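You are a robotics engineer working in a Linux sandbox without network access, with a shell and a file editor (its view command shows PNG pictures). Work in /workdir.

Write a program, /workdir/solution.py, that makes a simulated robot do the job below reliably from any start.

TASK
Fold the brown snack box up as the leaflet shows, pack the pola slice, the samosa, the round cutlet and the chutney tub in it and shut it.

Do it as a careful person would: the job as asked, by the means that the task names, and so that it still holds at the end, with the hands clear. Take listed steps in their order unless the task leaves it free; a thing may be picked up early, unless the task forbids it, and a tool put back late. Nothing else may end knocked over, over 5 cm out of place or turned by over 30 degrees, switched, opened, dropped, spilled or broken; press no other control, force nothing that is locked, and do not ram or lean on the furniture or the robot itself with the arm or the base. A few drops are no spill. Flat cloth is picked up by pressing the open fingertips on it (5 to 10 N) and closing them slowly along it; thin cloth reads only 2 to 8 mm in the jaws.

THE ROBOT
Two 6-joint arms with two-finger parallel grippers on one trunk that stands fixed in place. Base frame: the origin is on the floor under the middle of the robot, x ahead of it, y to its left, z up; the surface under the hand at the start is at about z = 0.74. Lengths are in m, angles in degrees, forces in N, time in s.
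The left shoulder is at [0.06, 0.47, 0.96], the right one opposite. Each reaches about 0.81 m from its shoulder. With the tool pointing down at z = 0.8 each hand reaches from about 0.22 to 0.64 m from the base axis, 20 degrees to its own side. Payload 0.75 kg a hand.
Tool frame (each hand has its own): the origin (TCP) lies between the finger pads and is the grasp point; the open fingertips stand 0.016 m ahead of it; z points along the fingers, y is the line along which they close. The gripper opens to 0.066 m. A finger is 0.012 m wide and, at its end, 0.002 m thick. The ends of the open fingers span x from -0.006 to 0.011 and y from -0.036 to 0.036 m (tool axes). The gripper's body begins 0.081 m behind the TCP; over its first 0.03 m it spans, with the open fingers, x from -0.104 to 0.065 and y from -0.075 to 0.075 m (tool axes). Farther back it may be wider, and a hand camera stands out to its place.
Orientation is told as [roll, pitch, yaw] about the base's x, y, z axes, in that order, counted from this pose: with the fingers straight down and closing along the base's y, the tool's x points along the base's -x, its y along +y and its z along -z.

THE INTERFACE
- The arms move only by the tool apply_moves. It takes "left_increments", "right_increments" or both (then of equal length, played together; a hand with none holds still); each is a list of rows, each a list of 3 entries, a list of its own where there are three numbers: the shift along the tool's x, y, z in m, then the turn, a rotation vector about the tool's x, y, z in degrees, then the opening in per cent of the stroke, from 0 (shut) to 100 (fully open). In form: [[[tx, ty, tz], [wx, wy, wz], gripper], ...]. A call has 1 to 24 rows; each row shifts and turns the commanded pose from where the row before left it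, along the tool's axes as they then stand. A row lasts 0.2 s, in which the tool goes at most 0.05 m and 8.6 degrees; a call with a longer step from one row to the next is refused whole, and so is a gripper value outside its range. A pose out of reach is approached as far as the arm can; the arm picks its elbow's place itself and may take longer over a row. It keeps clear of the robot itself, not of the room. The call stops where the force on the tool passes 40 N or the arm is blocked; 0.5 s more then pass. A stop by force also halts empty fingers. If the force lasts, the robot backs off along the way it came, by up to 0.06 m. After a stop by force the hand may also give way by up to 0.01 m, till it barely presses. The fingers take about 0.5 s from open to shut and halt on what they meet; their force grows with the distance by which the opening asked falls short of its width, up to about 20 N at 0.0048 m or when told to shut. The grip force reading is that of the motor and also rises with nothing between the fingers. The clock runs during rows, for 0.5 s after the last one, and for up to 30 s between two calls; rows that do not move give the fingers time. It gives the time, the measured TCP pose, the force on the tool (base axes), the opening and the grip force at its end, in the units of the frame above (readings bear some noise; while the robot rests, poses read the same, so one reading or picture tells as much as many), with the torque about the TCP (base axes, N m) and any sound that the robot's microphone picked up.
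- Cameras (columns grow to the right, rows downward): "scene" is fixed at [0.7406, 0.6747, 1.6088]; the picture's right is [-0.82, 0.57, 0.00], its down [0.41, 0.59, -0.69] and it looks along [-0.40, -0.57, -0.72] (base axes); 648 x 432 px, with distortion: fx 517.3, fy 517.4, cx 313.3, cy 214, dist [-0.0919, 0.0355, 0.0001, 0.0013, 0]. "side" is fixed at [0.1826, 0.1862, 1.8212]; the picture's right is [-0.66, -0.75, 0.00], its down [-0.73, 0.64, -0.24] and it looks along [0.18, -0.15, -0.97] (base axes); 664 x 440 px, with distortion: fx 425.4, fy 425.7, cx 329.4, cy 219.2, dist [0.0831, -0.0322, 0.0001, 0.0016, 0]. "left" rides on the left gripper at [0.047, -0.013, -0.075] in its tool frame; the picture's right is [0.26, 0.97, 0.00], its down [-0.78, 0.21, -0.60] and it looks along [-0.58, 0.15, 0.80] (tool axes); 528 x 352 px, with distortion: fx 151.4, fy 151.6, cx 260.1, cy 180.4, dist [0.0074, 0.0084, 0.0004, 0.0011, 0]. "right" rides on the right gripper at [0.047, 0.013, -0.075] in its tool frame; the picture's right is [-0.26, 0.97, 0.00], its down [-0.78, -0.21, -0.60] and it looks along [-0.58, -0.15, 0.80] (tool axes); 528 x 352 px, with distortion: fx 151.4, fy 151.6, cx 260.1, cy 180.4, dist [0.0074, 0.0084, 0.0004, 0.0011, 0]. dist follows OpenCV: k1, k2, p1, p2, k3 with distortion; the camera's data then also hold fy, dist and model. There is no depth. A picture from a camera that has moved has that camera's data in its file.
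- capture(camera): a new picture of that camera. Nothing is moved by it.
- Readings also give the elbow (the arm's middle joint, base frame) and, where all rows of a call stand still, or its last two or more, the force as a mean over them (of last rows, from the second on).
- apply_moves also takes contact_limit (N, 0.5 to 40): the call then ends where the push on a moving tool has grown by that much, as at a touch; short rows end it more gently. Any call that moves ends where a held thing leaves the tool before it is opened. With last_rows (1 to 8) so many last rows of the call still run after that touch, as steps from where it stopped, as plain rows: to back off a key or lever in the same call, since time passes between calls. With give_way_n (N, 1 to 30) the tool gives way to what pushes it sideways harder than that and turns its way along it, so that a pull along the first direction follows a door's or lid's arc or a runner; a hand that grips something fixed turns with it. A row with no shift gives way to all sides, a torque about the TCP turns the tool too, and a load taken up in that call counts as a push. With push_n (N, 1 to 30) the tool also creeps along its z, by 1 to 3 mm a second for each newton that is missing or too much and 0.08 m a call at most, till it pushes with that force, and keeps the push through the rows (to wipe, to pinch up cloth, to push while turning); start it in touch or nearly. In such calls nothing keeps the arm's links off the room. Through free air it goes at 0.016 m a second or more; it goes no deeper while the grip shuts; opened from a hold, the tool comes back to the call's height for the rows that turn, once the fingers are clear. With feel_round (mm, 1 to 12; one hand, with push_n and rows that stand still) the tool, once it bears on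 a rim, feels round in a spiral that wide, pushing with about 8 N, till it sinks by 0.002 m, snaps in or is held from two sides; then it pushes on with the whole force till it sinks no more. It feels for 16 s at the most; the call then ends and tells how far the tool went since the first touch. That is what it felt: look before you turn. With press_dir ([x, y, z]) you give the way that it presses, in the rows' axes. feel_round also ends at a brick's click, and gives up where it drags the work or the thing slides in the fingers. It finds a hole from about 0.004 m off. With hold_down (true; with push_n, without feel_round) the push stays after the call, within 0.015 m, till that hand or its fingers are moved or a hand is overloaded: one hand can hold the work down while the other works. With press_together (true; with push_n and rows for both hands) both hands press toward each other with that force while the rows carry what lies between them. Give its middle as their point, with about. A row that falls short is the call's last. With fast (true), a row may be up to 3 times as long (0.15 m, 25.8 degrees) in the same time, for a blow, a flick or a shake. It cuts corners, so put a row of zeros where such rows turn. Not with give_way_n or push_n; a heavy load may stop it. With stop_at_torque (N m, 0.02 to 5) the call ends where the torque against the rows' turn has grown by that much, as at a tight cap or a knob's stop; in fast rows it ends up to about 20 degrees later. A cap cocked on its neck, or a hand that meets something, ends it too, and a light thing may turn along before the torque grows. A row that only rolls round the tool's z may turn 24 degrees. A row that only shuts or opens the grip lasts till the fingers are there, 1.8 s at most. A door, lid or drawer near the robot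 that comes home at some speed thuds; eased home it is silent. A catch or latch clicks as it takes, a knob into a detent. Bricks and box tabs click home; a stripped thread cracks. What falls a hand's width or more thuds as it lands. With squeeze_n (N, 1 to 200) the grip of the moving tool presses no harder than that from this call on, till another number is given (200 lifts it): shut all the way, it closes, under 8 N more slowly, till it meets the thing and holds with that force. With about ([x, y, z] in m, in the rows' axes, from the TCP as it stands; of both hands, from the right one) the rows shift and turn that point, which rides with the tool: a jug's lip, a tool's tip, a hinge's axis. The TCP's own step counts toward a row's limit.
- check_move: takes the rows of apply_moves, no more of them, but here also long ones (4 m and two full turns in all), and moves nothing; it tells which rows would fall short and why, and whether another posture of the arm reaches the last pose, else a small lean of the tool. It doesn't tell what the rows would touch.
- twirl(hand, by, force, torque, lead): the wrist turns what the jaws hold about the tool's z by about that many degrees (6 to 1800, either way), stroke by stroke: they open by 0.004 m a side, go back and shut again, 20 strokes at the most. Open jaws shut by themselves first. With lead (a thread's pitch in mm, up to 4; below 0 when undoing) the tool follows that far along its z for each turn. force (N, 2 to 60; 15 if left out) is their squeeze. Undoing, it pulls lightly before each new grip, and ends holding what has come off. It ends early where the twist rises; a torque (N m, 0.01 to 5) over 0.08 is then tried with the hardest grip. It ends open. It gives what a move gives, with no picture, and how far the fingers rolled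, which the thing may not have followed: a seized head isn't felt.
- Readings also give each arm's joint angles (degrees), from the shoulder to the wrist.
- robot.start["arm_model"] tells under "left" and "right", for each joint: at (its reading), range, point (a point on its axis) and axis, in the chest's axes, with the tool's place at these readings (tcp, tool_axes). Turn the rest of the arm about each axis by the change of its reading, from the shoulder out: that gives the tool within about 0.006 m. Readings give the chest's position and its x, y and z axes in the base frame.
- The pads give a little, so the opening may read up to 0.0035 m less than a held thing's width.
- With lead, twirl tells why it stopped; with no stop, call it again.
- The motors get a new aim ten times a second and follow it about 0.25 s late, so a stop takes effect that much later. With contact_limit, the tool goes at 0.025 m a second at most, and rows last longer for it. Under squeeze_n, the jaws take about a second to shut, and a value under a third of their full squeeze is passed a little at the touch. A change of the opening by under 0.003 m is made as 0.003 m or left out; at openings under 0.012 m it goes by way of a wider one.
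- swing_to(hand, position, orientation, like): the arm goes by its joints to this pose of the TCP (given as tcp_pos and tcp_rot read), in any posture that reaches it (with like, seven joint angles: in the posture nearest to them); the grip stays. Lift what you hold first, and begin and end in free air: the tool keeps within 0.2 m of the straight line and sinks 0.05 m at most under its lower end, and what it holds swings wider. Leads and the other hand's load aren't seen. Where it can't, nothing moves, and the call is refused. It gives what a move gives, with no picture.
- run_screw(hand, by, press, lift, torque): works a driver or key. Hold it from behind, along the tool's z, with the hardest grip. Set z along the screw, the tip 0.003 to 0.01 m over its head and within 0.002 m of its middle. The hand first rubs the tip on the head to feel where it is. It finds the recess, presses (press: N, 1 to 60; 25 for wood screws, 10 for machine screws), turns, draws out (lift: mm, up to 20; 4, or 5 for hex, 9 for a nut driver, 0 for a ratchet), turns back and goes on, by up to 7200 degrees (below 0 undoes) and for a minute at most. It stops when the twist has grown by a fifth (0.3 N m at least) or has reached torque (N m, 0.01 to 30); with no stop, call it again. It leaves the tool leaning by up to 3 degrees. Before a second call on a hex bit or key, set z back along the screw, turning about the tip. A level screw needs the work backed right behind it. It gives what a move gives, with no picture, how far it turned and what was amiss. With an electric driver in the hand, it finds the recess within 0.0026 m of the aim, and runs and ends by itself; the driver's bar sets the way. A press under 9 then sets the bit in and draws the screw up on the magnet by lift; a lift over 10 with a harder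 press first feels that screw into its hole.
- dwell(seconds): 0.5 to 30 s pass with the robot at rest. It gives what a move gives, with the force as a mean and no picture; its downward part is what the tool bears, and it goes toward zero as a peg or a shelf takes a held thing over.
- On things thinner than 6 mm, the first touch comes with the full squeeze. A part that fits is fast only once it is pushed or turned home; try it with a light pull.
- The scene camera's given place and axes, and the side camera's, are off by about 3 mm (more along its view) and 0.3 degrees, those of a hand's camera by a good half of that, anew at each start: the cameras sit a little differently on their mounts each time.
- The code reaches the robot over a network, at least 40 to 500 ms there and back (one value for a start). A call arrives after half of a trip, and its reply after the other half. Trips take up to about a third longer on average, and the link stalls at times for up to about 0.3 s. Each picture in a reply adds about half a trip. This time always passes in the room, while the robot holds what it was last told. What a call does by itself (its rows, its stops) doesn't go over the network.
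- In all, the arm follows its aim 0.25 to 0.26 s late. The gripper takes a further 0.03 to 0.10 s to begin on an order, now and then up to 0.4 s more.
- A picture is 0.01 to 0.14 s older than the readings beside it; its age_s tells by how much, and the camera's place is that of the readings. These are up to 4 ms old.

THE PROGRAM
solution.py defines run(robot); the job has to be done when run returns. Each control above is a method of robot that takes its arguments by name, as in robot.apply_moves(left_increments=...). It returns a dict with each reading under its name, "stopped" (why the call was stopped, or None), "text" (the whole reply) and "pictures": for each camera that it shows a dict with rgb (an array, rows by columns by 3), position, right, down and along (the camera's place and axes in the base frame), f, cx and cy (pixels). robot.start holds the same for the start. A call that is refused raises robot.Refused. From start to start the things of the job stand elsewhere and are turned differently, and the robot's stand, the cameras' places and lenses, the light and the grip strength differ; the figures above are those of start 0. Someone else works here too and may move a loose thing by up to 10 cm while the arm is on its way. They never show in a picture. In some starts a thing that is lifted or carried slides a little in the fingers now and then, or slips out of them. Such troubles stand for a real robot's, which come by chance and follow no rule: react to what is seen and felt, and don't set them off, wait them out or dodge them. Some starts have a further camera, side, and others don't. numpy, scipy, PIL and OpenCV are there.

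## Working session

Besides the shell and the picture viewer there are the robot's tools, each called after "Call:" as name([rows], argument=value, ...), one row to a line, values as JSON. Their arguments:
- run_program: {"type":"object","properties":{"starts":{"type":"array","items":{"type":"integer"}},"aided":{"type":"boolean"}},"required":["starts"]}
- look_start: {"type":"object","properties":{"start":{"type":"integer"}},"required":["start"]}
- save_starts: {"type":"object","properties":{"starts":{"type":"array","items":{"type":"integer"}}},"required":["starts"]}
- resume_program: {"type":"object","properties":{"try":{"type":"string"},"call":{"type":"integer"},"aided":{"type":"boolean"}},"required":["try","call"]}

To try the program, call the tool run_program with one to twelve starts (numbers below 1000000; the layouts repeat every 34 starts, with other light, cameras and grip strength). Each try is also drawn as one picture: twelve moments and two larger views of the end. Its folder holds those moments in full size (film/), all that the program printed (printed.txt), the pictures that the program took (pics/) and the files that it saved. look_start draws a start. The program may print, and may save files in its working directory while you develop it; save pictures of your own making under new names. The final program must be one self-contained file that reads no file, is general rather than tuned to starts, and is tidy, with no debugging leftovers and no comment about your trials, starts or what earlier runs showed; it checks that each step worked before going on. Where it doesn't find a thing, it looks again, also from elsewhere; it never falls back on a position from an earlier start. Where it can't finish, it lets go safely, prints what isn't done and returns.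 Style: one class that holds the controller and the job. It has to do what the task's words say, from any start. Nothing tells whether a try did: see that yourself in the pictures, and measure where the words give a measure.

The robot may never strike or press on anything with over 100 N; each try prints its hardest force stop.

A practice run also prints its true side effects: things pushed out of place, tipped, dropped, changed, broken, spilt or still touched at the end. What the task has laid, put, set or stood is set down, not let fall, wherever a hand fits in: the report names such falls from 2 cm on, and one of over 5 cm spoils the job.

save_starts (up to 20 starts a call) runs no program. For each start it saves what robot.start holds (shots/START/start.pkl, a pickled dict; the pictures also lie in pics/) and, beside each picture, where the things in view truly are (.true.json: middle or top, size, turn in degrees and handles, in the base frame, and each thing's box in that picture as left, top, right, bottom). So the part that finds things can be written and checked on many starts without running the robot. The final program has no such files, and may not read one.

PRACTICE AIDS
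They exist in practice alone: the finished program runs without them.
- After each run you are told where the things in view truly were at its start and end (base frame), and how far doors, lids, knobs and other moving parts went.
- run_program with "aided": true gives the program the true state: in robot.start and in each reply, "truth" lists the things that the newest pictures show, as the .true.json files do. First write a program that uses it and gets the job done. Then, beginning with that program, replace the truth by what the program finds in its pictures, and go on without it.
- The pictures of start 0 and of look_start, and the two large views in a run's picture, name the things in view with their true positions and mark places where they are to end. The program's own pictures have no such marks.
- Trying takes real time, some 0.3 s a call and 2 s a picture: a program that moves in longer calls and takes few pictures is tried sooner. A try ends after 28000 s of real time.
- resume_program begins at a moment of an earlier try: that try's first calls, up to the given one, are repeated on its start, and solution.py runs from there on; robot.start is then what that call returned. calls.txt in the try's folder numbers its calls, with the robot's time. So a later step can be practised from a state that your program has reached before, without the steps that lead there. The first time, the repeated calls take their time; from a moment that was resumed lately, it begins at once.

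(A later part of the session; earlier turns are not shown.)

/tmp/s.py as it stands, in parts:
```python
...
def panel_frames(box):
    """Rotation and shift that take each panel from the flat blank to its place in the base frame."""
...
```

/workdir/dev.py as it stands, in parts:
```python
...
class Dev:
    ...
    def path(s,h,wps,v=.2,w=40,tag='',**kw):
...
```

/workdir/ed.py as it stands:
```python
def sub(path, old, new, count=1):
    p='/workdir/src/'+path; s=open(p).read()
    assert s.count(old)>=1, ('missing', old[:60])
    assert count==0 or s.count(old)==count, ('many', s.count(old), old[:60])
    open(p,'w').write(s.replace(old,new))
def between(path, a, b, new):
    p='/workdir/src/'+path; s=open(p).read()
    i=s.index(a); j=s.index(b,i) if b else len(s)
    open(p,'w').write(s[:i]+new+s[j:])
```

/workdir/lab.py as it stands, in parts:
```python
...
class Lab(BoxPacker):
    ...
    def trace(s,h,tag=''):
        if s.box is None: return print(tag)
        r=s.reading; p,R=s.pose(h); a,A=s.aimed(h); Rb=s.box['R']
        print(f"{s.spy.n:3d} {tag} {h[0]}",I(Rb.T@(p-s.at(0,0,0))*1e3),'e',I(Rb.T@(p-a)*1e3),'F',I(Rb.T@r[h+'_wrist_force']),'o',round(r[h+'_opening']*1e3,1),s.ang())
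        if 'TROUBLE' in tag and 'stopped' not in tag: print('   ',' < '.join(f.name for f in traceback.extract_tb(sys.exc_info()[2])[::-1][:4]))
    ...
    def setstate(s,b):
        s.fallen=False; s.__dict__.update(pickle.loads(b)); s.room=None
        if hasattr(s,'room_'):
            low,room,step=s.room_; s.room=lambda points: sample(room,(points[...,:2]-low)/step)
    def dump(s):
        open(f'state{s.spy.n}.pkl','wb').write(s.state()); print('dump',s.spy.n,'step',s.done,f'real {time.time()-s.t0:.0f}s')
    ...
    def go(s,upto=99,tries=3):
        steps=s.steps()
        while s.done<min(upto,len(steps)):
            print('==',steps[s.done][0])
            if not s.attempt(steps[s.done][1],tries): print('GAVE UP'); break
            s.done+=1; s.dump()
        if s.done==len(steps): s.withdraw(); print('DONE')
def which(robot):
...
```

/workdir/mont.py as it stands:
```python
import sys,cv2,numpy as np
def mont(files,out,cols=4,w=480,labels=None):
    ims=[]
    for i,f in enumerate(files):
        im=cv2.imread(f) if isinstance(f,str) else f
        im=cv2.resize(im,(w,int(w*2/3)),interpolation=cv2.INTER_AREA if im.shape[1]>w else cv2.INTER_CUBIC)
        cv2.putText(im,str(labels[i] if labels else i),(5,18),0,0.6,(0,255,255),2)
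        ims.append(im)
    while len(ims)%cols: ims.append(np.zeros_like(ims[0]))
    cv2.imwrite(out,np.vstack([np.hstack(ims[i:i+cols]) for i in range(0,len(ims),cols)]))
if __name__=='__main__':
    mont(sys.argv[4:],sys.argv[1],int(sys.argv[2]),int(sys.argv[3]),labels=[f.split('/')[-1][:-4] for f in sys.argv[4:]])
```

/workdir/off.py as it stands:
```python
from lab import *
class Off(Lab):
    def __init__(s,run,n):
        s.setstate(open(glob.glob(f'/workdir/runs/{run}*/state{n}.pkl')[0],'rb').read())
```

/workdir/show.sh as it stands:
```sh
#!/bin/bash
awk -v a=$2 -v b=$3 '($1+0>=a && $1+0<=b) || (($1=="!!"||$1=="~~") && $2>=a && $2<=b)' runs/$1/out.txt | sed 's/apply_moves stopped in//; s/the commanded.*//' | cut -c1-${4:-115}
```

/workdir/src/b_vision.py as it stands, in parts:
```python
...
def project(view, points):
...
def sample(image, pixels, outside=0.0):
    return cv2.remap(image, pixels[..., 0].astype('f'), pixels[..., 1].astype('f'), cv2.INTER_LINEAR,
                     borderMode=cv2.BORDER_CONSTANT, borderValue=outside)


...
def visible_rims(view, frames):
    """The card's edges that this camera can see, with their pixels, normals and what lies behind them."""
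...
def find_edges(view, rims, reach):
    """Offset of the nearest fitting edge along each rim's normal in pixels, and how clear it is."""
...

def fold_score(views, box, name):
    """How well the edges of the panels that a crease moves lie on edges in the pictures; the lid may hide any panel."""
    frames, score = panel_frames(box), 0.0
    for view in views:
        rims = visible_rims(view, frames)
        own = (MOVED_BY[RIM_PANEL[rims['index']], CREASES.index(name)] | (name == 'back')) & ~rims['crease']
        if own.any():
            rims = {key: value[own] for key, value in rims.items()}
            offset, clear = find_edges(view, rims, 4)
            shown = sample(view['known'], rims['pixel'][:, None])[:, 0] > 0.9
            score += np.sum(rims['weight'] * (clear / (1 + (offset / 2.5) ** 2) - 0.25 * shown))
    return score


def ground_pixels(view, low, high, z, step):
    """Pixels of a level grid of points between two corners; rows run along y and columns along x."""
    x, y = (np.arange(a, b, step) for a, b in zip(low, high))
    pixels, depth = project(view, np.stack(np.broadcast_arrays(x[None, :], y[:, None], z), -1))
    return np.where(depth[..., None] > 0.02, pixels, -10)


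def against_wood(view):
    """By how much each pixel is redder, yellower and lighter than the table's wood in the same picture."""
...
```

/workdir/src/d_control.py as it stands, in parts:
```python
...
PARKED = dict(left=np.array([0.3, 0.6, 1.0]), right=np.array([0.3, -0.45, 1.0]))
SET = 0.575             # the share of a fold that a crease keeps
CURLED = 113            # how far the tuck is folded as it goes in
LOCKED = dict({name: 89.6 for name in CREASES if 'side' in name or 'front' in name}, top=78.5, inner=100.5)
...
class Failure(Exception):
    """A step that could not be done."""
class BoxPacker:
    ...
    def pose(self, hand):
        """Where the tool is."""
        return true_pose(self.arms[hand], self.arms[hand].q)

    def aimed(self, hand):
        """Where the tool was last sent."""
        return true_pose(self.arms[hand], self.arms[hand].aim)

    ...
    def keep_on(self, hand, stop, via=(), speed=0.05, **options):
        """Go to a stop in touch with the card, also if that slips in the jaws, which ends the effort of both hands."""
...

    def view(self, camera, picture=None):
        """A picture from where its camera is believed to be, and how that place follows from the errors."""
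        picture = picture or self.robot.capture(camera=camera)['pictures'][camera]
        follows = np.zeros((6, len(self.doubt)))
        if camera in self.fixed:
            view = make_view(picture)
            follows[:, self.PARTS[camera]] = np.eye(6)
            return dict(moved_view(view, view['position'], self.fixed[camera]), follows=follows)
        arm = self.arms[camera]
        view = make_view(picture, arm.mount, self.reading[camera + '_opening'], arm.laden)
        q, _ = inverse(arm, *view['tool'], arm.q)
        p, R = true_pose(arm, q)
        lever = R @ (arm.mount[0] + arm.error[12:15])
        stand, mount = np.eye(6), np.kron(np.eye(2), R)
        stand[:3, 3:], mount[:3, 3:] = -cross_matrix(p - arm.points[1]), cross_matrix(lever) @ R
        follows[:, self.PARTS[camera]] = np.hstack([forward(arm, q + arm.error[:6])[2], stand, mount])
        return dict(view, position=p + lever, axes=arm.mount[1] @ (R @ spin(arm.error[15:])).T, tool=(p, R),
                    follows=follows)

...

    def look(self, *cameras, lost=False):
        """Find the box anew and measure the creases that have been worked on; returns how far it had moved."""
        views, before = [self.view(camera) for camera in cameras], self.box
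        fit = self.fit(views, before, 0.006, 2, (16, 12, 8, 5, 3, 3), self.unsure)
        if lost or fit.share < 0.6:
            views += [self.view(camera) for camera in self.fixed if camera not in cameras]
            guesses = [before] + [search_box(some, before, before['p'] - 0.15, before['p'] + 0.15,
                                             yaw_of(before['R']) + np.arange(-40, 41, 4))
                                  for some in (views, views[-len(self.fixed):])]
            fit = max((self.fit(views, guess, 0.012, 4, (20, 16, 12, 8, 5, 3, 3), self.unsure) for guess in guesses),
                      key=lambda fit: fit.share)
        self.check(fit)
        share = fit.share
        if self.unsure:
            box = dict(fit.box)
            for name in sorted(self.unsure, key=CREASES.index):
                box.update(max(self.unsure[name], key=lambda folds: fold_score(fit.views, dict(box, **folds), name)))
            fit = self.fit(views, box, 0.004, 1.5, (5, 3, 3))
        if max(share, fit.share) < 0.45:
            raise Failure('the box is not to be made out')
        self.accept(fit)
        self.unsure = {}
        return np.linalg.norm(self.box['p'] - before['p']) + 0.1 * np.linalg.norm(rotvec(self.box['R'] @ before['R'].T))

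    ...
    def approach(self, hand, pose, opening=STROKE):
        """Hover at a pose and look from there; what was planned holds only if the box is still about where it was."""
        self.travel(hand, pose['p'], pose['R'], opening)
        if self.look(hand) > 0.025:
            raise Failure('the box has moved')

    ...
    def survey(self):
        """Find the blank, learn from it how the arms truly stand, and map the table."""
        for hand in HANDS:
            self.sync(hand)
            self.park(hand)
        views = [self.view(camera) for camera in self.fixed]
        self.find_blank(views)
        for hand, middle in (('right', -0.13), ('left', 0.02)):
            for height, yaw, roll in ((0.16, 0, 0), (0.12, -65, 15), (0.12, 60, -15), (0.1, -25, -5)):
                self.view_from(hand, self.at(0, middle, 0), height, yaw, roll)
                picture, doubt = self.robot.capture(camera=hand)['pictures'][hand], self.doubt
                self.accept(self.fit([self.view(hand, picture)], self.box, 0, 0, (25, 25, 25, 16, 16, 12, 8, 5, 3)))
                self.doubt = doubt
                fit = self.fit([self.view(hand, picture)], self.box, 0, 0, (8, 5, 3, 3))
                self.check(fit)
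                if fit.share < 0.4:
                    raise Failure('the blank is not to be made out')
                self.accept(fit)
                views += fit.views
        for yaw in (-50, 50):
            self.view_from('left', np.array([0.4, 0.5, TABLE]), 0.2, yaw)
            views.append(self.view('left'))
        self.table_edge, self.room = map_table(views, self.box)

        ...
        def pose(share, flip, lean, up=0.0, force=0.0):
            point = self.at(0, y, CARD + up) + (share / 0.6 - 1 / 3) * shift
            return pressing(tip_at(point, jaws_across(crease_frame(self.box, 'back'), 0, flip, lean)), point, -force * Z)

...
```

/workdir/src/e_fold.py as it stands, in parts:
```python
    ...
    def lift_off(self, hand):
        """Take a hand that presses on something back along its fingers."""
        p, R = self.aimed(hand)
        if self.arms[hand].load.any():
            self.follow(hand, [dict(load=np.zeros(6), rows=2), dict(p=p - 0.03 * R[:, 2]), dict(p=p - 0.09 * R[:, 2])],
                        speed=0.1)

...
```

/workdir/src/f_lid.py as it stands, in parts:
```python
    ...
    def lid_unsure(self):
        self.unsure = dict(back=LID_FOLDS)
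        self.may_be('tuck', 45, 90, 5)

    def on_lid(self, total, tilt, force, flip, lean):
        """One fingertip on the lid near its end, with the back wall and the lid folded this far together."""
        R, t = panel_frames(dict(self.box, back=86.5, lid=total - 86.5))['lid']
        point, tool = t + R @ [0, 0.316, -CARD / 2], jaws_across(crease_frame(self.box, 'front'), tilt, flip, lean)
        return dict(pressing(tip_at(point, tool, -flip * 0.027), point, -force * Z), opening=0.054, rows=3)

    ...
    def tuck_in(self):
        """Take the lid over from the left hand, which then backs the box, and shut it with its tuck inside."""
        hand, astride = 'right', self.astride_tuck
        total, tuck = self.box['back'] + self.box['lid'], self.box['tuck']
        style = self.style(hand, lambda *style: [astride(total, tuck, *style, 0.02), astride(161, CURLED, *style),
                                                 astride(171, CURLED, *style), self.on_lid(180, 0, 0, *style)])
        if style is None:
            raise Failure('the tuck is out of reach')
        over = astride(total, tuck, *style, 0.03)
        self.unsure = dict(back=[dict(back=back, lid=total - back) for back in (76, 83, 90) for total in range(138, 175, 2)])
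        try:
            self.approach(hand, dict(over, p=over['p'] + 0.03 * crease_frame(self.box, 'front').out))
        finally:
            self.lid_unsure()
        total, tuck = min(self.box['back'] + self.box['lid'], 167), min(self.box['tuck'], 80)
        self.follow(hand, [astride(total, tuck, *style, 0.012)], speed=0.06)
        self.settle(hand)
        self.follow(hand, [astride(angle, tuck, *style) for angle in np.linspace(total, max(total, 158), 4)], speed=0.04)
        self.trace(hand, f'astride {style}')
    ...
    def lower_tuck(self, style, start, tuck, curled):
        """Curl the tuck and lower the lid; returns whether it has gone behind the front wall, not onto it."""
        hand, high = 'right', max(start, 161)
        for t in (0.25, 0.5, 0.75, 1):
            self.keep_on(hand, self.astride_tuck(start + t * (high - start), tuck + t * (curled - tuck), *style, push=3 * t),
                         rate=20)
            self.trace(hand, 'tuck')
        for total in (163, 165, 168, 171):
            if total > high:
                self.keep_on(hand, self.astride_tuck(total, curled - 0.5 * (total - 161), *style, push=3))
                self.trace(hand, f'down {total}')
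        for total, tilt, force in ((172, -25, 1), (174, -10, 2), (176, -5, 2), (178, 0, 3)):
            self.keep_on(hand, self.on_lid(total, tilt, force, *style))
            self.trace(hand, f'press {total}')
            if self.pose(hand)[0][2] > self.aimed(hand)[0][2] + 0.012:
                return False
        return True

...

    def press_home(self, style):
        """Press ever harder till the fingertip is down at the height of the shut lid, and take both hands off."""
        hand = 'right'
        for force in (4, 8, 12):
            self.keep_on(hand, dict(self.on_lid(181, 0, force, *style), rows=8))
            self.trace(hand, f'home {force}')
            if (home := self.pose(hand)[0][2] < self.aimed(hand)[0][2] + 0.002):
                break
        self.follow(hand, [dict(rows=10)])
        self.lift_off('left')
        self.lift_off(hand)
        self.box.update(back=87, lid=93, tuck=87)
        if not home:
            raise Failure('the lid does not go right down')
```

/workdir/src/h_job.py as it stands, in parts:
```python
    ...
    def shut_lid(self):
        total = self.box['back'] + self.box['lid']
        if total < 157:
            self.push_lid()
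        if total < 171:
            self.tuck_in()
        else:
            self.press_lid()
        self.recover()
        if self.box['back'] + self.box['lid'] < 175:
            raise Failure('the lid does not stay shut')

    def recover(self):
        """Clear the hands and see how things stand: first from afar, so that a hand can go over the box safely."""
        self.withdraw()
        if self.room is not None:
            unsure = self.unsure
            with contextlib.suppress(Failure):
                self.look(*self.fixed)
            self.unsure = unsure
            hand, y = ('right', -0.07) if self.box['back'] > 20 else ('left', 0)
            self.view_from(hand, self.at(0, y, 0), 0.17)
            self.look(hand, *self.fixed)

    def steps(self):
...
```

```bash
cd /workdir; cut -c1-120 runs/138_start1024/out.txt | sed 's/apply_moves stopped in//' | tail -42; sed -n 76,95p lab.py
```

```text
815 FIT 103 0.65 d -2,3 -0.8 
821 stop r 0,-112,16 e 0,0,-2 F 0,0,12 o 59.7 T=389,37,1
825 risen (-1, 0) 17 l 1,58,150 e 1,1,-2 F -4,5,1 o 60.1 back=90 lid=30 T=389,35,0
828 pushed l -1,30,100 e -1,-2,1 F 1,0,3 o 60.1 lid=63 nbe=90 T=391,26,0
833 FIT 235 0.88 d -1,2 -0.0 back=91/90
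836 astride (1, 0) r -1,-73,125 e 2,1,-1 F 5,6,0 o 46.0 lid=68 tuck=59
846 stop l -1,112,17 e -1,-1,-1 F -1,0,10 o 60.1 back=88 lid=70 tuck=63 T=391,23,0
847 tuck r -1,-73,121 e 2,1,0 F 5,3,-1 o 43.3 back=85 lid=74 tuck=69 T=391,24,0
848 tuck r -2,-74,117 e 1,0,0 F 5,3,1 o 39.4 tuck=82
849 tuck r -2,-74,112 e 1,0,-1 F 4,0,1 o 35.9 lid=76 tuck=96
850 tuck r -2,-74,109 e 1,0,-1 F 4,-1,0 o 31.6 tuck=109 T=391,25,0
851 down 163 r -2,-75,103 e 1,1,-1 F 1,-3,3 o 31.6 lid=78
852 down 165 r -2,-77,97 e 1,0,-2 F -4,-8,2 o 31.6 lid=79 tuck=106
   !! 853  row 2 (right hand): the held thing left the tool; the commanded pose is now the measure
857 down 168 r -2,-78,90 e 1,0,-1 F 5,1,-1 o 30.8 back=86 lid=82 tuck=97 T=390,28,0
858 down 171 r -4,-79,82 e -1,1,-1 F 1,-3,3 o 30.8 lid=84 T=389,28,0
859 press 172 r -7,-90,75 e -4,1,-2 F -4,-3,2 o 53.8 lid=85 tuck=90 T=390,28,0
860 press 174 r -4,-91,77 e -1,-1,-2 F -4,-3,2 o 53.8 lid=87 T=390,27,0
861 press 176 r -5,-91,73 e -2,-1,-3 F -5,-5,2 o 53.8 lid=89 tuck=89
862 press 178 r -5,-90,69 e -2,-1,-4 F -3,-5,1 o 53.8 back=87 lid=91 tuck=88
863 home 4 r -5,-90,60 e -2,-1,-4 F 0,0,5 o 53.8 lid=94 tuck=86
873 BADFIT 224 0.81 d -1,3 0.1 back=87/88 tuck=48/85!
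877 BADFIT 258 0.72 d 0,2 0.1 back=85/88 lid=30/94! tuck=45/85!
877 TROUBLE Failure('the lid does not stay shut') l -89,570,261 e -3,-1,1 F 2,1,0 o 65.1 ns=90 fs=90 fw=93
    shut_lid < attempt
881 FIT 206 0.64 d 0,3 0.2 lid=34/94! tuck=46/85!
885 FIT 238 0.64 d 0,3 0.3 lid=34/94! tuck=46/85!
888 FIT 71 0.64 d -1,2 0.0 lid=34/94! tuck=46/85!
894 stop r -2,-113,16 e -2,-1,-2 F -1,-2,14 o 60.1 
897 risen (-1, 0) 17 l -2,42,133 e -2,-2,-1 F 2,-1,2 o 60.1 
900 pushed l -1,29,99 e -1,-3,0 F 0,0,2 o 60.1 
904 FIT 221 0.73 d 0,3 0.2 back=89/88 lid=49/94! tuck=46/85!
904 TROUBLE Failure('the right arm cannot reach [ 0.384 -0.001  0.935]') l -1,29,98 e -1,-3,-1 F 0,0,1 o 60.1 
    path_rows < follow < tuck_in < shut_lid
911 BADFIT 245 0.87 d 0,3 0.1 back=85/88 lid=95/94 tuck=61/85!
915 BADFIT 279 0.87 d -1,3 0.1 back=85/88 tuck=66/85!
917 FIT 70 0.92 d -2,2 0.2 tuck=66/85!
918 home 4 r 1,-91,59 e -2,-2,-5 F -1,0,5 o 53.4 
924 BADFIT 249 0.86 d -1,3 0.2 back=87/88 tuck=63/85!
928 BADFIT 302 0.89 d -1,2 0.2 back=84/88 tuck=72/85!
dump 928 step 13 real 209s
DONE
    def load(s,run,n):
        s.setstate(open(glob.glob(f'/workdir/runs/{run}*/state{n}.pkl')[0],'rb').read()); s.spy.T=s.TT; s.spy.up(s.spy.start); c=s.clicks; s.note(s.spy.start); s.clicks=c; s.spy.n=n
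    def go(s,upto=99,tries=3):
        steps=s.steps()
        while s.done<min(upto,len(steps)):
            print('==',steps[s.done][0])
            if not s.attempt(steps[s.done][1],tries): print('GAVE UP'); break
            s.done+=1; s.dump()
        if s.done==len(steps): s.withdraw(); print('DONE')
def which(robot):
    t=robot.start['time']; best=[]
    for f in sorted(glob.glob('/workdir/runs/*/state*.pkl'))[::-1]:
        d,n=f.split('/')[-2],int(f.split('state')[-1][:-4])
        try: l=[x for x in open(f'/workdir/runs/{d}/calls.txt') if x.startswith(f'{n} ')]
        except OSError: continue
        if l: best.append((abs(float(l[0].split()[1])-t),d,n))
    e,d,n=min(best,key=lambda b:b[0]); assert e<.8,(e,d,n,t)
    return d,n
```

```bash
cd /workdir && ls runs/138_start1024 | grep -E "087[37]" | tr '\n' ' '; python3 mont.py v/m.png 3 560 runs/138_start1024/fit0873_*.jpg runs/138_start1024/fit0877_*.jpg; sed -n 52,66p lab.py; sed -n '/^def visible_rims/,/^def fit_box/p' src/b_vision.py
```

```text
fit0873_0.jpg fit0873_1.jpg fit0877_0.jpg fit0877_1.jpg fit0877_2.jpg look0873.pkl look0877.pkl         if 'TROUBLE' in tag and 'stopped' not in tag: print('   ',' < '.join(f.name for f in traceback.extract_tb(sys.exc_info()[2])[::-1][:4]))
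    show=trace
    def check(s,fit):
        if fit.share<.6: print(f'   weak {fit.found:.0f} {fit.share:.2f} views {len(fit.views)}'); [cv2.imwrite(f'weak{s.spy.n:04d}_{i}.jpg',draw(v,fit.box,1.5)) for i,v in enumerate(fit.views)]
    def accept(s,fit):
        old=s.box or fit.box; super().accept(fit); b=s.box; t=s.tbox()
        if s.room is None or not hasattr(s,'bias'): s.bias=b['p']-t['p']
        bad=(np.linalg.norm((b['p']-t['p']-s.bias)[:2])>.0045 or any(abs(b[k]-t[k])>6 for k in s.unsure) or fit.share<.55) and '' in s.spy.T
        print(f"{s.spy.n:3d} {'BADFIT' if bad else 'FIT'} {fit.found:.0f} {fit.share:.2f} d",I((b['p']-t['p']-s.bias)[:2]*1e3),round(yaw_of(b['R'])-yaw_of(t['R']),1),' '.join(f"{short(k)}={b[k]:.0f}/{t[k]:.0f}"+'!'*int(abs(b[k]-t[k])>5) for k in CREASES if k in s.unsure or (abs(b[k]-t[k])>9 and '' in s.spy.T) or abs(b[k]-old[k])>4))
        for i,v in enumerate(fit.views): cv2.imwrite(f'fit{s.spy.n:04d}_{i}.jpg',draw(v,b,1.5))
    def look(s,*c,**k):
        st=s.state(); s.spy.pics=[]
        try: return super().look(*c,**k)
        finally: pickle.dump((st,{k:v for k,v in s.reading.items() if k!='pictures'},c,s.spy.pics,s.tbox()),open(f'look{s.spy.n:04d}.pkl','wb'))
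    def state(s):
def visible_rims(view, frames):
    """The card's edges that this camera can see, with their pixels, normals and what lies behind them."""
    R = np.array([frames[name][0] for name in NAMES])[RIM_PANEL]
    t = np.array([frames[name][1] for name in NAMES])[RIM_PANEL]
    middle = np.einsum('nij,nj->ni', R, RIM_POINT) + t
    outward, face = np.einsum('nij,nj->ni', R, RIM_NORMAL), R[:, :, 2]
    tangent = np.cross(face, outward)
    sight = middle - view['position']
    across = unit(np.cross(tangent, sight))
    across *= np.where(np.sum(across * outward, 1) < 0, -1, 1)[:, None]
    lean = np.sum(across * face, 1)
    joined = RIM_JOINED >= 0
    point = middle + CARD / 2 * np.where(joined[:, None], across, np.sign(lean)[:, None] * face)
    pixel, depth = project(view, point)
    step = project(view, point + 1e-4 * tangent)[0] - pixel
    normal = unit(np.c_[step[:, 1], -step[:, 0]])
    normal *= np.sign(np.sum(normal * (project(view, point + 1e-4 * across)[0] - pixel), 1))[:, None]
    height, width = view['tan'].shape
    distance = np.linalg.norm(sight, axis=1)
    seen = (depth > 0.02) & (pixel > 3).all(1) & (pixel < [width - 4, height - 4]).all(1)
    everyone = np.arange(len(point))
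    front = panel_hits(frames, view['position'], unit(point - view['position']))
    front[everyone, RIM_PANEL] = np.inf
    front[everyone[joined], RIM_JOINED[joined]] = np.inf
    seen &= front.min(1) > distance - 0.004
    margin = np.maximum(0.001, distance / view['focus'][0])[:, None]
    behind = panel_hits(frames, view['position'], unit(point + margin * across - view['position']))
    behind[everyone, RIM_PANEL] = np.inf
    bare = ~np.isfinite(behind.min(1))
    over = ~bare & (abs(np.sum(unit(sight) * np.array([frames[n][0][:, 2] for n in NAMES])[behind.argmin(1)], 1))
                    * (behind.min(1) - distance).clip(0, 1) > 0.008)
    other = np.array([frames[name][0][:, 2] for name in NAMES])[np.maximum(RIM_JOINED, 0)]
    facing = np.sum(face * unit(sight), 1)
    skyline = facing * np.sum(other * sight, 1) < 0
    close = distance < 0.0016 * view['focus'][0]
    edge = np.where(joined, skyline & (RIM_JOINED > RIM_PANEL), (RIM_JOINED == -1) | (close & (abs(lean) < 0.7)))
    edge &= seen & (bare | over)
    level = joined & seen & (RIM_JOINED > RIM_PANEL) & (np.sum(face * other, 1) > 0.97) & (facing < -0.25) & close
    point = np.where(level[:, None], middle + CARD / 2 * face, point)
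    keep = np.flatnonzero(edge | level)
    pixel = project(view, point[keep])[0]
    scale = np.sum((project(view, (point + 1e-4 * outward)[keep])[0] - pixel) * normal[keep], 1) / 0.1
    spacing = 0.006 * np.linalg.norm(step, axis=1) / 1e-4
    weight = np.clip(spacing / 4, 0.15, 1.5) * np.where(level, 0.4, np.where(bare, 1, 0.6))
    return dict(index=keep, point=point[keep], pixel=pixel, normal=normal[keep], bare=bare[keep],
                crease=level[keep], scale=abs(scale), weight=weight[keep])


def find_creases(view, rims, reach):
    """Offset of the dark line of each flat crease along its normal in pixels, and how clear it is."""
    step = np.maximum(rims['scale'], 0.7)[:, None]
    offsets = np.arange(-10, 11)
    normal = rims['normal']
    tangent = normal[:, ::-1] * [1, -1] * step
    grid = rims['pixel'][:, None] + (offsets * step)[..., None] * normal[:, None]
    light = sum(sample(view['light'], grid + t * tangent[:, None]) for t in (-3, -1.5, 0, 1.5, 3)) / 5
    light = (light[:, :-2] + light[:, 1:-1] + light[:, 2:]) / 3
    blocked = ((sample(view['hidden'], grid, 1.0) > 0) | (sample(view['warm'], grid) < 0.3)).any(1)
    dip = (light[:, :-8] + light[:, 8:]) / 2 - light[:, 4:-4]
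    depth = np.minimum(light[:, :-8], light[:, 8:]) - light[:, 4:-4]
    best = 1 + np.argmax(dip[:, 1:-1], 1)
    rows = np.arange(len(best))
    a, b, c = (dip[rows, best + i] for i in (-1, 0, 1))
    offset = (best - 5 + np.clip((a - c) / np.minimum(2 * (a - 2 * b + c), -1e-6), -0.7, 0.7)) * step[:, 0]
    return offset, np.clip(depth[rows, best] / 0.015 - 1, 0, 1) * ~blocked * (b < 0.15) * (reach <= 8)


def find_edges(view, rims, reach):
    """Offset of the nearest fitting edge along each rim's normal in pixels, and how clear it is."""
    offsets = np.arange(-reach - 4, reach + 5)
    normal = rims['normal']
    tangent = normal[:, ::-1] * [1, -1]
    grid = rims['pixel'][:, None] + offsets[:, None] * normal[:, None]

    def profile(key, outside=0.0):
        return sum(sample(view[key], grid + t * tangent[:, None], outside) for t in (-1.5, 0, 1.5)) / 3

    def sides(values):
        count = 2 * reach + 1
        return (sum(values[:, i:i + count] for i in (1, 2, 3)) / 3, sum(values[:, i:i + count] for i in (5, 6, 7)) / 3)

    tan, warm, light, rgb = profile('tan'), profile('warm'), profile('light'), profile('rgb')
    (tan_in, tan_out), (warm_in, warm_out), (light_in, light_out) = sides(tan), sides(warm), sides(light)
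    hidden_in, hidden_out = sides(profile('hidden', 1.0))
    free = (hidden_in + hidden_out == 0) & (warm_in > 0.3) & ((warm_out > 0.3) | (light_out > light_in))
    contrast = abs(light[:, 3:-5] - light[:, 5:-3])
    clear = np.where(rims['bare'][:, None], (tan_in - tan_out) / 0.1 * (1 + np.minimum(contrast, 0.3)),
                     np.minimum(contrast / 0.06, 2) * (tan_out > tan_in - 0.08)) * free
    clear = np.minimum(clear, 2.5)
    best = np.argmax(clear * (1 - 0.4 * (offsets[4:-4] / reach) ** 2), 1)
    rows = np.arange(len(best))
    slope = np.linalg.norm(np.log(rgb[:, 2:] + 30) - np.log(rgb[:, :-2] + 30), axis=2)
    peak = best + 2 + np.argmax(slope[rows[:, None], best[:, None] + [2, 3, 4]], 1)
    a, b, c = (slope[rows, peak + i] for i in (-1, 0, 1))
    fine = np.clip((a - c) / np.minimum(2 * (a - 2 * b + c), -1e-6), -0.7, 0.7)
    edges = offsets[peak + 1] + fine, np.clip((clear[rows, best] - 0.5) / 0.5, 0, 1)
    return np.where(rims['crease'], find_creases(view, rims, reach), edges)


def fit_box(box, views, prior, reaches, unsure):
```

View /workdir/v/m.png

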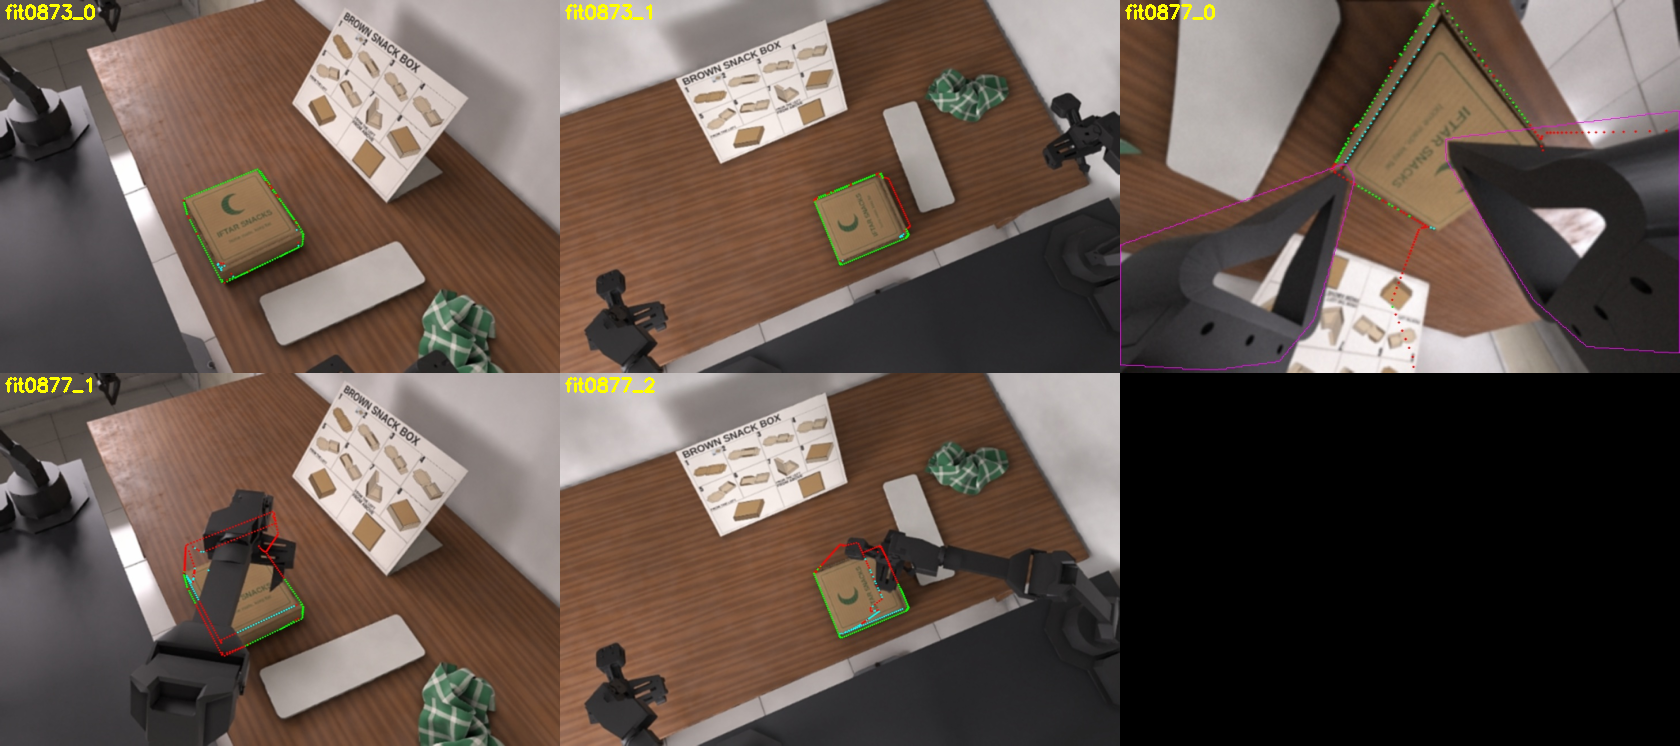

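```bash
cd /workdir && ls *.py | tr '\n' ' '; grep -l "look.*pkl" *.py; cat relook.py 2>/dev/null | head -40; sed -n '/^def card_points/,/^def /p' src/a_geom.py
```

```text
build.py dev.py ed.py ends.py ex.py exp1.py geo.py lab.py lab_old.py mont.py off.py solution.py st.py t1.py t10.py t11.py t12.py t13.py t14.py t15.py t16.py t17.py t2.py t3.py t33.py t33b.py t37.py t37b.py t37c.py t4.py t5.py t6.py t7.py t8.py t9.py tab.py tfood.py tmap.py tmap2.py tmap3.py vis.py lab.py
lab_old.py
t15.py
def card_points(box):
    """Points along the edges of all panels and half way in from them, in the base frame."""
    points = []
    for name, (R, t) in panel_frames(box).items():
        rim = RIM_POINT[RIM_PANEL == NAMES.index(name)]
        points.append(np.r_[rim, (rim[::2] + rim.mean(0)) / 2] @ R.T + t)
    return np.concatenate(points)


FINGER = np.array([(x, y, z) for xs, ys, z in (((-2, 8), (0, 2), 16), ((-15, 25), (5, 26), -40),
                                               ((-17, 31), (6, 29), -55), ((-10, 24), (7, 29), -66))
                   for x in xs for y in ys]) / 1000


def finger_points(side, opening):
```

```bash
cd /workdir && cat t15.py; sed -n 17,31p lab.py; ls runs/137_start1032/look*.pkl | wc -l
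```

```text
from off import *
import pickle
d=pickle.load(open('runs/067_start21/look0051.pkl','rb'))
s=Off('064_start21',24); s.setstate(d[0]); s.box=d[4]
arm=s.arms['left']; print(np.degrees(arm.limits).T)
c=crease_frame(s.box,'far side')
for t in (-3,10,20,30,36,42):
    P=tip_at(in_plane(c,-.002,.0015),jaws_across(c,t,1,0),-.024)
    q=posture(arm,P['p'],P['R']); print(t,I(np.degrees(q)), I(np.degrees(q-give(arm,q,pressing(P,in_plane(c,-.002,.0015),-30*Z)['load']))))
class Spy:
    def __init__(s,robot):
        s.r=robot; s.start=robot.start; s.Refused=robot.Refused; s.T={}; s.n=0; s.up(robot.start); s.pics=[]
    def up(s,r):
        for t in r.get('truth') or []: s.T[t['name'].replace('brown snack box','').strip()]=t
    def __getattr__(s,k):
        def f(**kw):
            r=getattr(s.r,k)(**kw); s.up(r); s.n+=1
            if k=='capture': s.pics.append((kw['camera'],r['pictures'][kw['camera']]))
            if r.get('stopped') or 'out of reach' in r['text']: print('   !!',s.n,k,str(r.get('stopped'))[:(260 if 'held' in str(r.get('stopped')) else 90)],[l[20:260] for l in r['text'].split('\n') if 'reach' in l])
            snd=[l for l in r['text'].split('\n') if 'heard' in l]
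            if snd: print('   ~~',s.n,snd)
            return r
        return f
class Lab(BoxPacker):
99
```

```bash
cd /workdir && cat > relook.py <<'EOF'
from off import *
import pickle,sys,lab,time
G=BoxPacker.look.__globals__
class Rep:
    def __init__(s,pics): s.p=dict(pics)
    def capture(s,camera):
        if camera not in s.p: raise KeyError(camera)
        return dict(pictures={camera:s.p[camera]})
def load(f):
    d=pickle.load(open(f,'rb')); s=Off.__new__(Off); s.setstate(d[0]); s.reading=d[1]; s.robot=Rep(d[3])
    s.check=lambda fit:None
    return s,d
def cases(key,pat):
    for f in sorted(glob.glob(pat)):
        if int(f[-8:-4])<400: continue
        try: s,d=load(f)
        except Exception as e: continue
        if key in s.unsure and max(len(x) for x in s.unsure[key])>1: yield f,s,d
if __name__=='__main__':
    out=[]
    for pat in sys.argv[1:]:
      for f,s,d in cases('back',f'runs/{pat}/look*.pkl'):
        t=d[4]
        views=[s.view(c) for c in d[2]]
        fit=s.fit(views,s.box,0.006,2,(16,12,8,5,3,3),s.unsure)
        if fit.share<.6: fit=s.fit(views,dict(s.box,p=t['p']+s.bias,R=t['R']),0.003,1,(5,3,3),s.unsure)
        rows=[]
        for folds in s.unsure['back']:
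            box=dict(fit.box,**folds); e=fold_score(fit.views,box,'back')
            fr=panel_frames(box); R,tt=fr['lid']
            pts=np.array([(x,y,0) for x in np.linspace(-.08,.08,9) for y in np.linspace(.16,.335,10)])@R.T+tt
            a=0
            for v in fit.views:
                px,dep=project(v,pts); px=np.where(dep[:,None]>.02,px,-10)[None]
                a+=sample(v['known']-v['card'],px).sum()
            rows.append((folds['back'],folds['lid'],e,a))
        out.append((f,d[2],t['back'],t['lid'],np.array(rows)))
    pickle.dump(out,open('relook.pkl','wb')); print(len(out))
EOF
time python3 relook.py '13[0-8]_*' '12[5-9]_*' 2>&1 | tail -3
cat > relook2.py <<'EOF'
import pickle,numpy as np
out=pickle.load(open('relook.pkl','rb'))
for w in (0,.25,.5,1,2):
    bad=[]
    for f,c,b,l,r in out:
        i=np.argmax(r[:,2]-w*r[:,3]); e=r[i,0]+r[i,1]-b-l
        if abs(e)>6: bad.append(f"{f[5:8]}_{f.split('start')[1].split('/')[0]}/{f[-8:-4]}{c[0][0]}{len(c)}:{r[i,0]+r[i,1]:.0f}/{b+l:.0f}")
    print(w,len(bad),' '.join(bad))
EOF
python3 relook2.py
```

```text
Still running in the background as job /tmp/bash_jobs.1000/9833338d077d (pid 19925).
```

```bash
cat /tmp/bash_jobs.1000/9833338d077d/stdout /tmp/bash_jobs.1000/9833338d077d/stderr | cut -c1-1500
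```

```text
144
0 16 137_1024/0890r1:150/169 137_1024/0936r1:148/169 137_1024/0987r1:148/169 137_1024/1092r1:150/169 137_1024/1142r1:150/169 137_1045/1013s2:175/182 138_1024/0873s2:175/182 138_1024/0877r3:115/182 138_1024/0904r1:174/182 127_10/0818s2:175/182 127_11/0948s2:162/182 127_15/0911s2:175/182 127_18/0886r3:174/182 128_27/0920s2:175/182 128_31/0845s2:165/182 128_6/0927r3:174/182
0.25 15 137_1024/0890r1:150/169 137_1024/0936r1:148/169 137_1024/0987r1:148/169 137_1024/1092r1:150/169 137_1024/1142r1:150/169 137_1045/1013s2:175/182 138_1024/0873s2:175/182 138_1024/0904r1:174/182 127_10/0818s2:175/182 127_11/0948s2:162/182 127_15/0911s2:175/182 127_18/0886r3:174/182 128_27/0920s2:175/182 128_31/0845s2:165/182 128_6/0927r3:174/182
0.5 14 137_1024/0890r1:150/169 137_1024/0936r1:144/169 137_1024/0987r1:148/169 137_1024/1092r1:150/169 137_1024/1142r1:144/169 137_1045/1013s2:175/182 138_1024/0873s2:175/182 138_1024/0904r1:174/182 127_10/0818s2:175/182 127_11/0948s2:162/182 127_15/0911s2:175/182 128_27/0920s2:175/182 128_31/0845s2:165/182 128_6/0927r3:174/182
1 10 137_1024/0936r1:144/169 137_1024/1092r1:146/169 137_1024/1142r1:144/169 137_1045/1013s2:175/182 138_1024/0873s2:175/182 138_1024/0904r1:174/182 127_10/0818s2:175/182 127_11/0948s2:172/182 127_15/0911s2:175/182 128_27/0920s2:175/182
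2 10 137_1024/0936r1:144/169 137_1024/1092r1:146/169 137_1024/1142r1:144/169 137_1045/1013s2:175/182 138_1024/0873s2:175/182 138_1024/0904r1:174/182 127_10/0818s2:175/182 127_11/0948s2:172/182 127_15/0911s2:175/182 128_27/0920s2:175/182

real	14m38.351s
user	14m25.287s
sys	0m1.478s
```

```bash
cd /workdir && python3 - <<'EOF'
import sys; sys.path.insert(0,'/workdir')
from ed import *
between('b_vision.py','def fold_score(','def ground_pixels(','''def fold_score(views, box, name):
    """How well the edges of the panels that a crease moves lie on edges in the pictures.

    The lid may hide any panel, so with it all edges count, and its face has to lie on card."""
    frames, score = panel_frames(box), 0.0
    R, t = frames['lid']
    face = np.array([(x, y, 0) for x in np.linspace(-0.08, 0.08, 9) for y in np.linspace(0.16, 0.335, 10)]) @ R.T + t
    for view in views:
        rims = visible_rims(view, frames)
        own = (MOVED_BY[RIM_PANEL[rims['index']], CREASES.index(name)] | (name == 'back')) & ~rims['crease']
        if own.any():
            rims = {key: value[own] for key, value in rims.items()}
            offset, clear = find_edges(view, rims, 4)
            shown = sample(view['known'], rims['pixel'][:, None])[:, 0] > 0.9
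            score += np.sum(rims['weight'] * (clear / (1 + (offset / 2.5) ** 2) - 0.25 * shown))
        if name == 'back':
            pixels, depth = project(view, face)
            score -= np.sum(sample(view['known'] - view['card'], pixels[None]) * (depth > 0.02))
    return score


''')
sub('d_control.py','''    def look(self, *cameras, lost=False):
        """Find the box anew and measure the creases that have been worked on; returns how far it had moved."""
        views, before = [self.view(camera) for camera in cameras], self.box
''','''    def look(self, *cameras, lost=False, **pictures):
        """Find the box anew and measure the creases that have been worked on; returns how far it had moved."""
        views, before = [self.view(camera, pictures.get(camera)) for camera in cameras], self.box
''')
sub('d_control.py',"SET = 0.575             # the share of a fold that a crease keeps\n","")
sub('d_control.py','''    def view(self, camera, picture=None):
        """A picture from where its camera is believed to be, and how that place follows from the errors."""
        picture = picture or self.robot.capture(camera=camera)['pictures'][camera]
''','''    def picture(self, camera):
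        return self.robot.capture(camera=camera)['pictures'][camera]

    def view(self, camera, picture=None):
        """A picture from where its camera is believed to be, and how that place follows from the errors."""
        picture = picture or self.picture(camera)
''')
sub('d_control.py',"picture, doubt = self.robot.capture(camera=hand)['pictures'][hand], self.doubt","picture, doubt = self.picture(hand), self.doubt")
sub('h_job.py','''            unsure = self.unsure
            with contextlib.suppress(Failure):
                self.look(*self.fixed)
''','''            unsure, clear = self.unsure, {camera: self.picture(camera) for camera in self.fixed}
            with contextlib.suppress(Failure):
                self.look(*self.fixed, **clear)
''')
sub('h_job.py',"            self.look(hand, *self.fixed)\n","            self.look(hand, *self.fixed, **clear)\n")
sub('h_job.py','''        if total < 171:
            self.tuck_in()
        else:
            self.press_lid()
''','''        if total < 171 or not self.press_lid():
            self.tuck_in()
''')
sub('f_lid.py',"""        self.unsure = dict(back=[dict(back=back, lid=total - back) for back in (76, 83, 90) for total in range(138, 175, 2)])
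""","""        self.unsure = dict(back=[dict(back=back, lid=total + off - back) for back in (76, 83, 90) for off in range(-12, 13, 2)])
""")
between('f_lid.py',"        for total, tilt, force in ((172, -25, 1)","    def press_home(",'''        return self.lid_sinks(style, (172, -25, 1), (174, -10, 2), (176, -5, 2), (178, 0, 3))

    def lid_sinks(self, style, *stops):
        """Press lightly through these stops; returns whether the lid follows, as it does unless the tuck is in the way."""
        for stop in stops:
            self.keep_on('right', self.on_lid(*stop, *style))
            self.trace('right', f'press {stop}')
            if self.pose('right')[0][2] > self.aimed('right')[0][2] + 0.012:
                return False
        return True

    def press_lid(self):
        """Press down a lid whose tuck seems to be behind the front wall; returns whether it was."""
        style = self.style('right', lambda *style: [self.on_lid(total, 0, 0, *style) for total in (160, 181)])
        if style is None:
            raise Failure('the lid is out of reach')
        self.approach('right', self.on_lid(160, 0, 0, *style))
        self.lid_unsure()
        if not self.lid_sinks(style, (171, 0, 1), (174, 0, 2), (176, 0, 2), (178, 0, 3)):
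            self.lift_off('right')
            self.box.update(back=86, lid=82)
            return False
        self.press_home(style)
        return True

''')
EOF
grep -n "unsure\['back'\]\|LID_FOLDS\|'back'" src/*.py | cut -c1-160; cat >> lab.py <<'EOF'
EOF
cat > solution.py <<'EOF'
import sys; sys.path.insert(0,'/workdir')
from lab import *
class T(Lab):
    def curls(s): return (88, 113, 120)
def run(robot):
    s=T(robot,*which(robot)); s.go(13,4)
EOF
```

```text
src/a_geom.py:51:        'back': ('base', (0, 101.5), (0, 1), mirrored([(96.5, 101.5), (96.5, 149.5)])),
src/a_geom.py:52:        'lid': ('back', (0, 149.5), (0, 1), mirrored([(92, 149.5), (92, 343.5)])),
src/b_vision.py:245:        own = (MOVED_BY[RIM_PANEL[rims['index']], CREASES.index(name)] | (name == 'back')) & ~rims['crease']
src/b_vision.py:251:        if name == 'back':
src/d_control.py:10:LID_FOLDS = [dict(back=back, lid=lid) for back in range(7, 90, 8) for lid in np.arange(-2, 183 - back, 2.5) if lid < 110]
src/d_control.py:423:            return pressing(tip_at(point, jaws_across(crease_frame(self.box, 'back'), 0, flip, lean)), point, -force * Z)
src/f_lid.py:12:        hand, way = 'left', np.linspace(self.box['back'], goal, 13)
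src/f_lid.py:18:        self.unsure['back'] = [dict(back=back, lid=-2) for back in np.arange(0, 60, 1.5)]
src/f_lid.py:65:        if self.box['back'] + self.box['lid'] < 138:
src/f_lid.py:67:        back, lid = self.box['back'], self.box['lid']
src/f_lid.py:94:        self.unsure = dict(back=LID_FOLDS)
src/f_lid.py:117:        total, tuck = self.box['back'] + self.box['lid'], self.box['tuck']
src/f_lid.py:128:        total, tuck = min(self.box['back'] + self.box['lid'], 167), min(self.box['tuck'], 80)
src/f_lid.py:137:        self.stop_box('left', 'back', False)
src/h_job.py:56:        if self.box['back'] < 20:
src/h_job.py:61:        if self.box['back'] < 20:
src/h_job.py:66:        total = self.box['back'] + self.box['lid']
src/h_job.py:72:        if self.box['back'] + self.box['lid'] < 175:
src/h_job.py:83:            hand, y = ('right', -0.07) if self.box['back'] > 20 else ('left', 0)
```

Call:
resume_program(try="runs/137_start1024", call=813, aided=true)

```text
start 1024: the program ran to its end; ended at 1594 s after 135 calls; force stops 2, the hardest at 43 N; side effects: snack box lid is still touched; snack board is still touched; picture: runs/139_start1024/film.png
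truly, at the start (base frame, m): brown snack box middle [0.41, 0.144, 0.741], turned -25.0 degrees; pola slice middle [0.382, -0.2, 0.761], turned 85.0 degrees; brown snack box inside top [0.411, 0.145, 0.743], turned -25.0 degrees; samosa middle [0.464, -0.207, 0.759], turned 85.0 degrees; round cutlet middle [0.548, -0.214, 0.759], turned -95.0 degrees; chutney tub middle [0.631, -0.221, 0.761], turned 85.0 degrees; small white board middle [0.506, -0.21, 0.745], turned 85.0 degrees; brown snack box front wall middle [0.357, 0.03, 0.741], turned to -0.0 degrees (shut 90.0, open 0.0); brown snack box wall top middle [0.345, 0.005, 0.741], turned to -0.0 degrees (shut 90.0, open 0.0); brown snack box left front ear middle [0.247, 0.079, 0.741], turned to -0.0 degrees (shut 90.0, open 0.0); brown snack box inner wall middle [0.334, -0.019, 0.741], turned to 0.0 degrees (shut 90.0, open 0.0); brown snack box left side middle [0.301, 0.195, 0.741], turned to 0.0 degrees (shut 90.0, open 0.0); brown snack box right front ear middle [0.465, -0.023, 0.741], turned to -0.0 degrees (shut 90.0, open 0.0); brown snack box right side middle [0.519, 0.092, 0.741], turned to 0.0 degrees (shut 90.0, open 0.0); brown snack box back wall middle [0.463, 0.258, 0.741], turned to -0.0 degrees (shut 90.0, open 0.0); brown snack box left back ear middle [0.354, 0.308, 0.741], turned to 0.0 degrees (shut 90.0, open 0.0)
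truly, at the end (base frame, m): brown snack box middle [0.417, -0.041, 0.743], turned -12.0 degrees; pola slice middle [0.466, -0.007, 0.756], turned -106.0 degrees; brown snack box inside top [0.417, -0.04, 0.744], turned -12.0 degrees; samosa middle [0.393, 0.009, 0.754], turned -37.0 degrees; round cutlet middle [0.453, -0.091, 0.753], turned 161.0 degrees; chutney tub middle [0.371, -0.071, 0.755], turned -167.0 degrees; brown snack box front wall middle [0.395, -0.141, 0.766], turned to 89.4 degrees (shut 90.0, open 0.0); brown snack box inner wall middle [0.397, -0.134, 0.766], turned to 90.7 degrees (shut 90.0, open 0.0); brown snack box lid middle [0.43, 0.021, 0.866], turned to 59.9 degrees (shut 90.0, open 0.0); brown snack box wall top middle [0.396, -0.138, 0.79], turned to 88.5 degrees (shut 90.0, open 0.0); brown snack box left lid wing middle [0.336, 0.023, 0.857], turned to 87.9 degrees (shut 90.0, open 0.0); brown snack box lid flap middle [0.414, -0.052, 0.952], turned to 27.0 degrees (shut 90.0, open 0.0); brown snack box right lid wing middle [0.517, -0.015, 0.857], turned to 88.7 degrees (shut 90.0, open 0.0); brown snack box back wall middle [0.44, 0.067, 0.766], turned to 65.8 degrees (shut 90.0, open 0.0); small white board middle [0.507, -0.223, 0.745], turned 78.0 degrees; brown snack box left back ear middle [0.367, 0.064, 0.768], turned to 101.9 degrees (shut 90.0, open 0.0)
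truly, parts that move: brown snack box front wall turns from 90 (shut) to 0 (open) degrees: -0 at the start, -0 to 89.5 on the way, 89.4 at the end; brown snack box wall top turns from 90 (shut) to 0 (open) degrees: -0 at the start, -0 to 88.6 on the way, 88.5 at the end; brown snack box left front ear turns from 90 (shut) to 0 (open) degrees: -0 at the start, -0 to -0 on the way, -0 at the end; brown snack box inner wall turns from 90 (shut) to 0 (open) degrees: 0 at the start, 0 to 99.2 on the way, 90.7 at the end; brown snack box left side turns from 90 (shut) to 0 (open) degrees: 0 at the start, 0 to 89.5 on the way, 89.5 at the end; brown snack box right front ear turns from 90 (shut) to 0 (open) degrees: -0 at the start, -0 to -0 on the way, -0 at the end; brown snack box right side turns from 90 (shut) to 0 (open) degrees: 0 at the start, 0 to 89.1 on the way, 89.1 at the end; brown snack box back wall turns from 90 (shut) to 0 (open) degrees: -0 at the start, -0 to 90.5 on the way, 65.8 at the end
```

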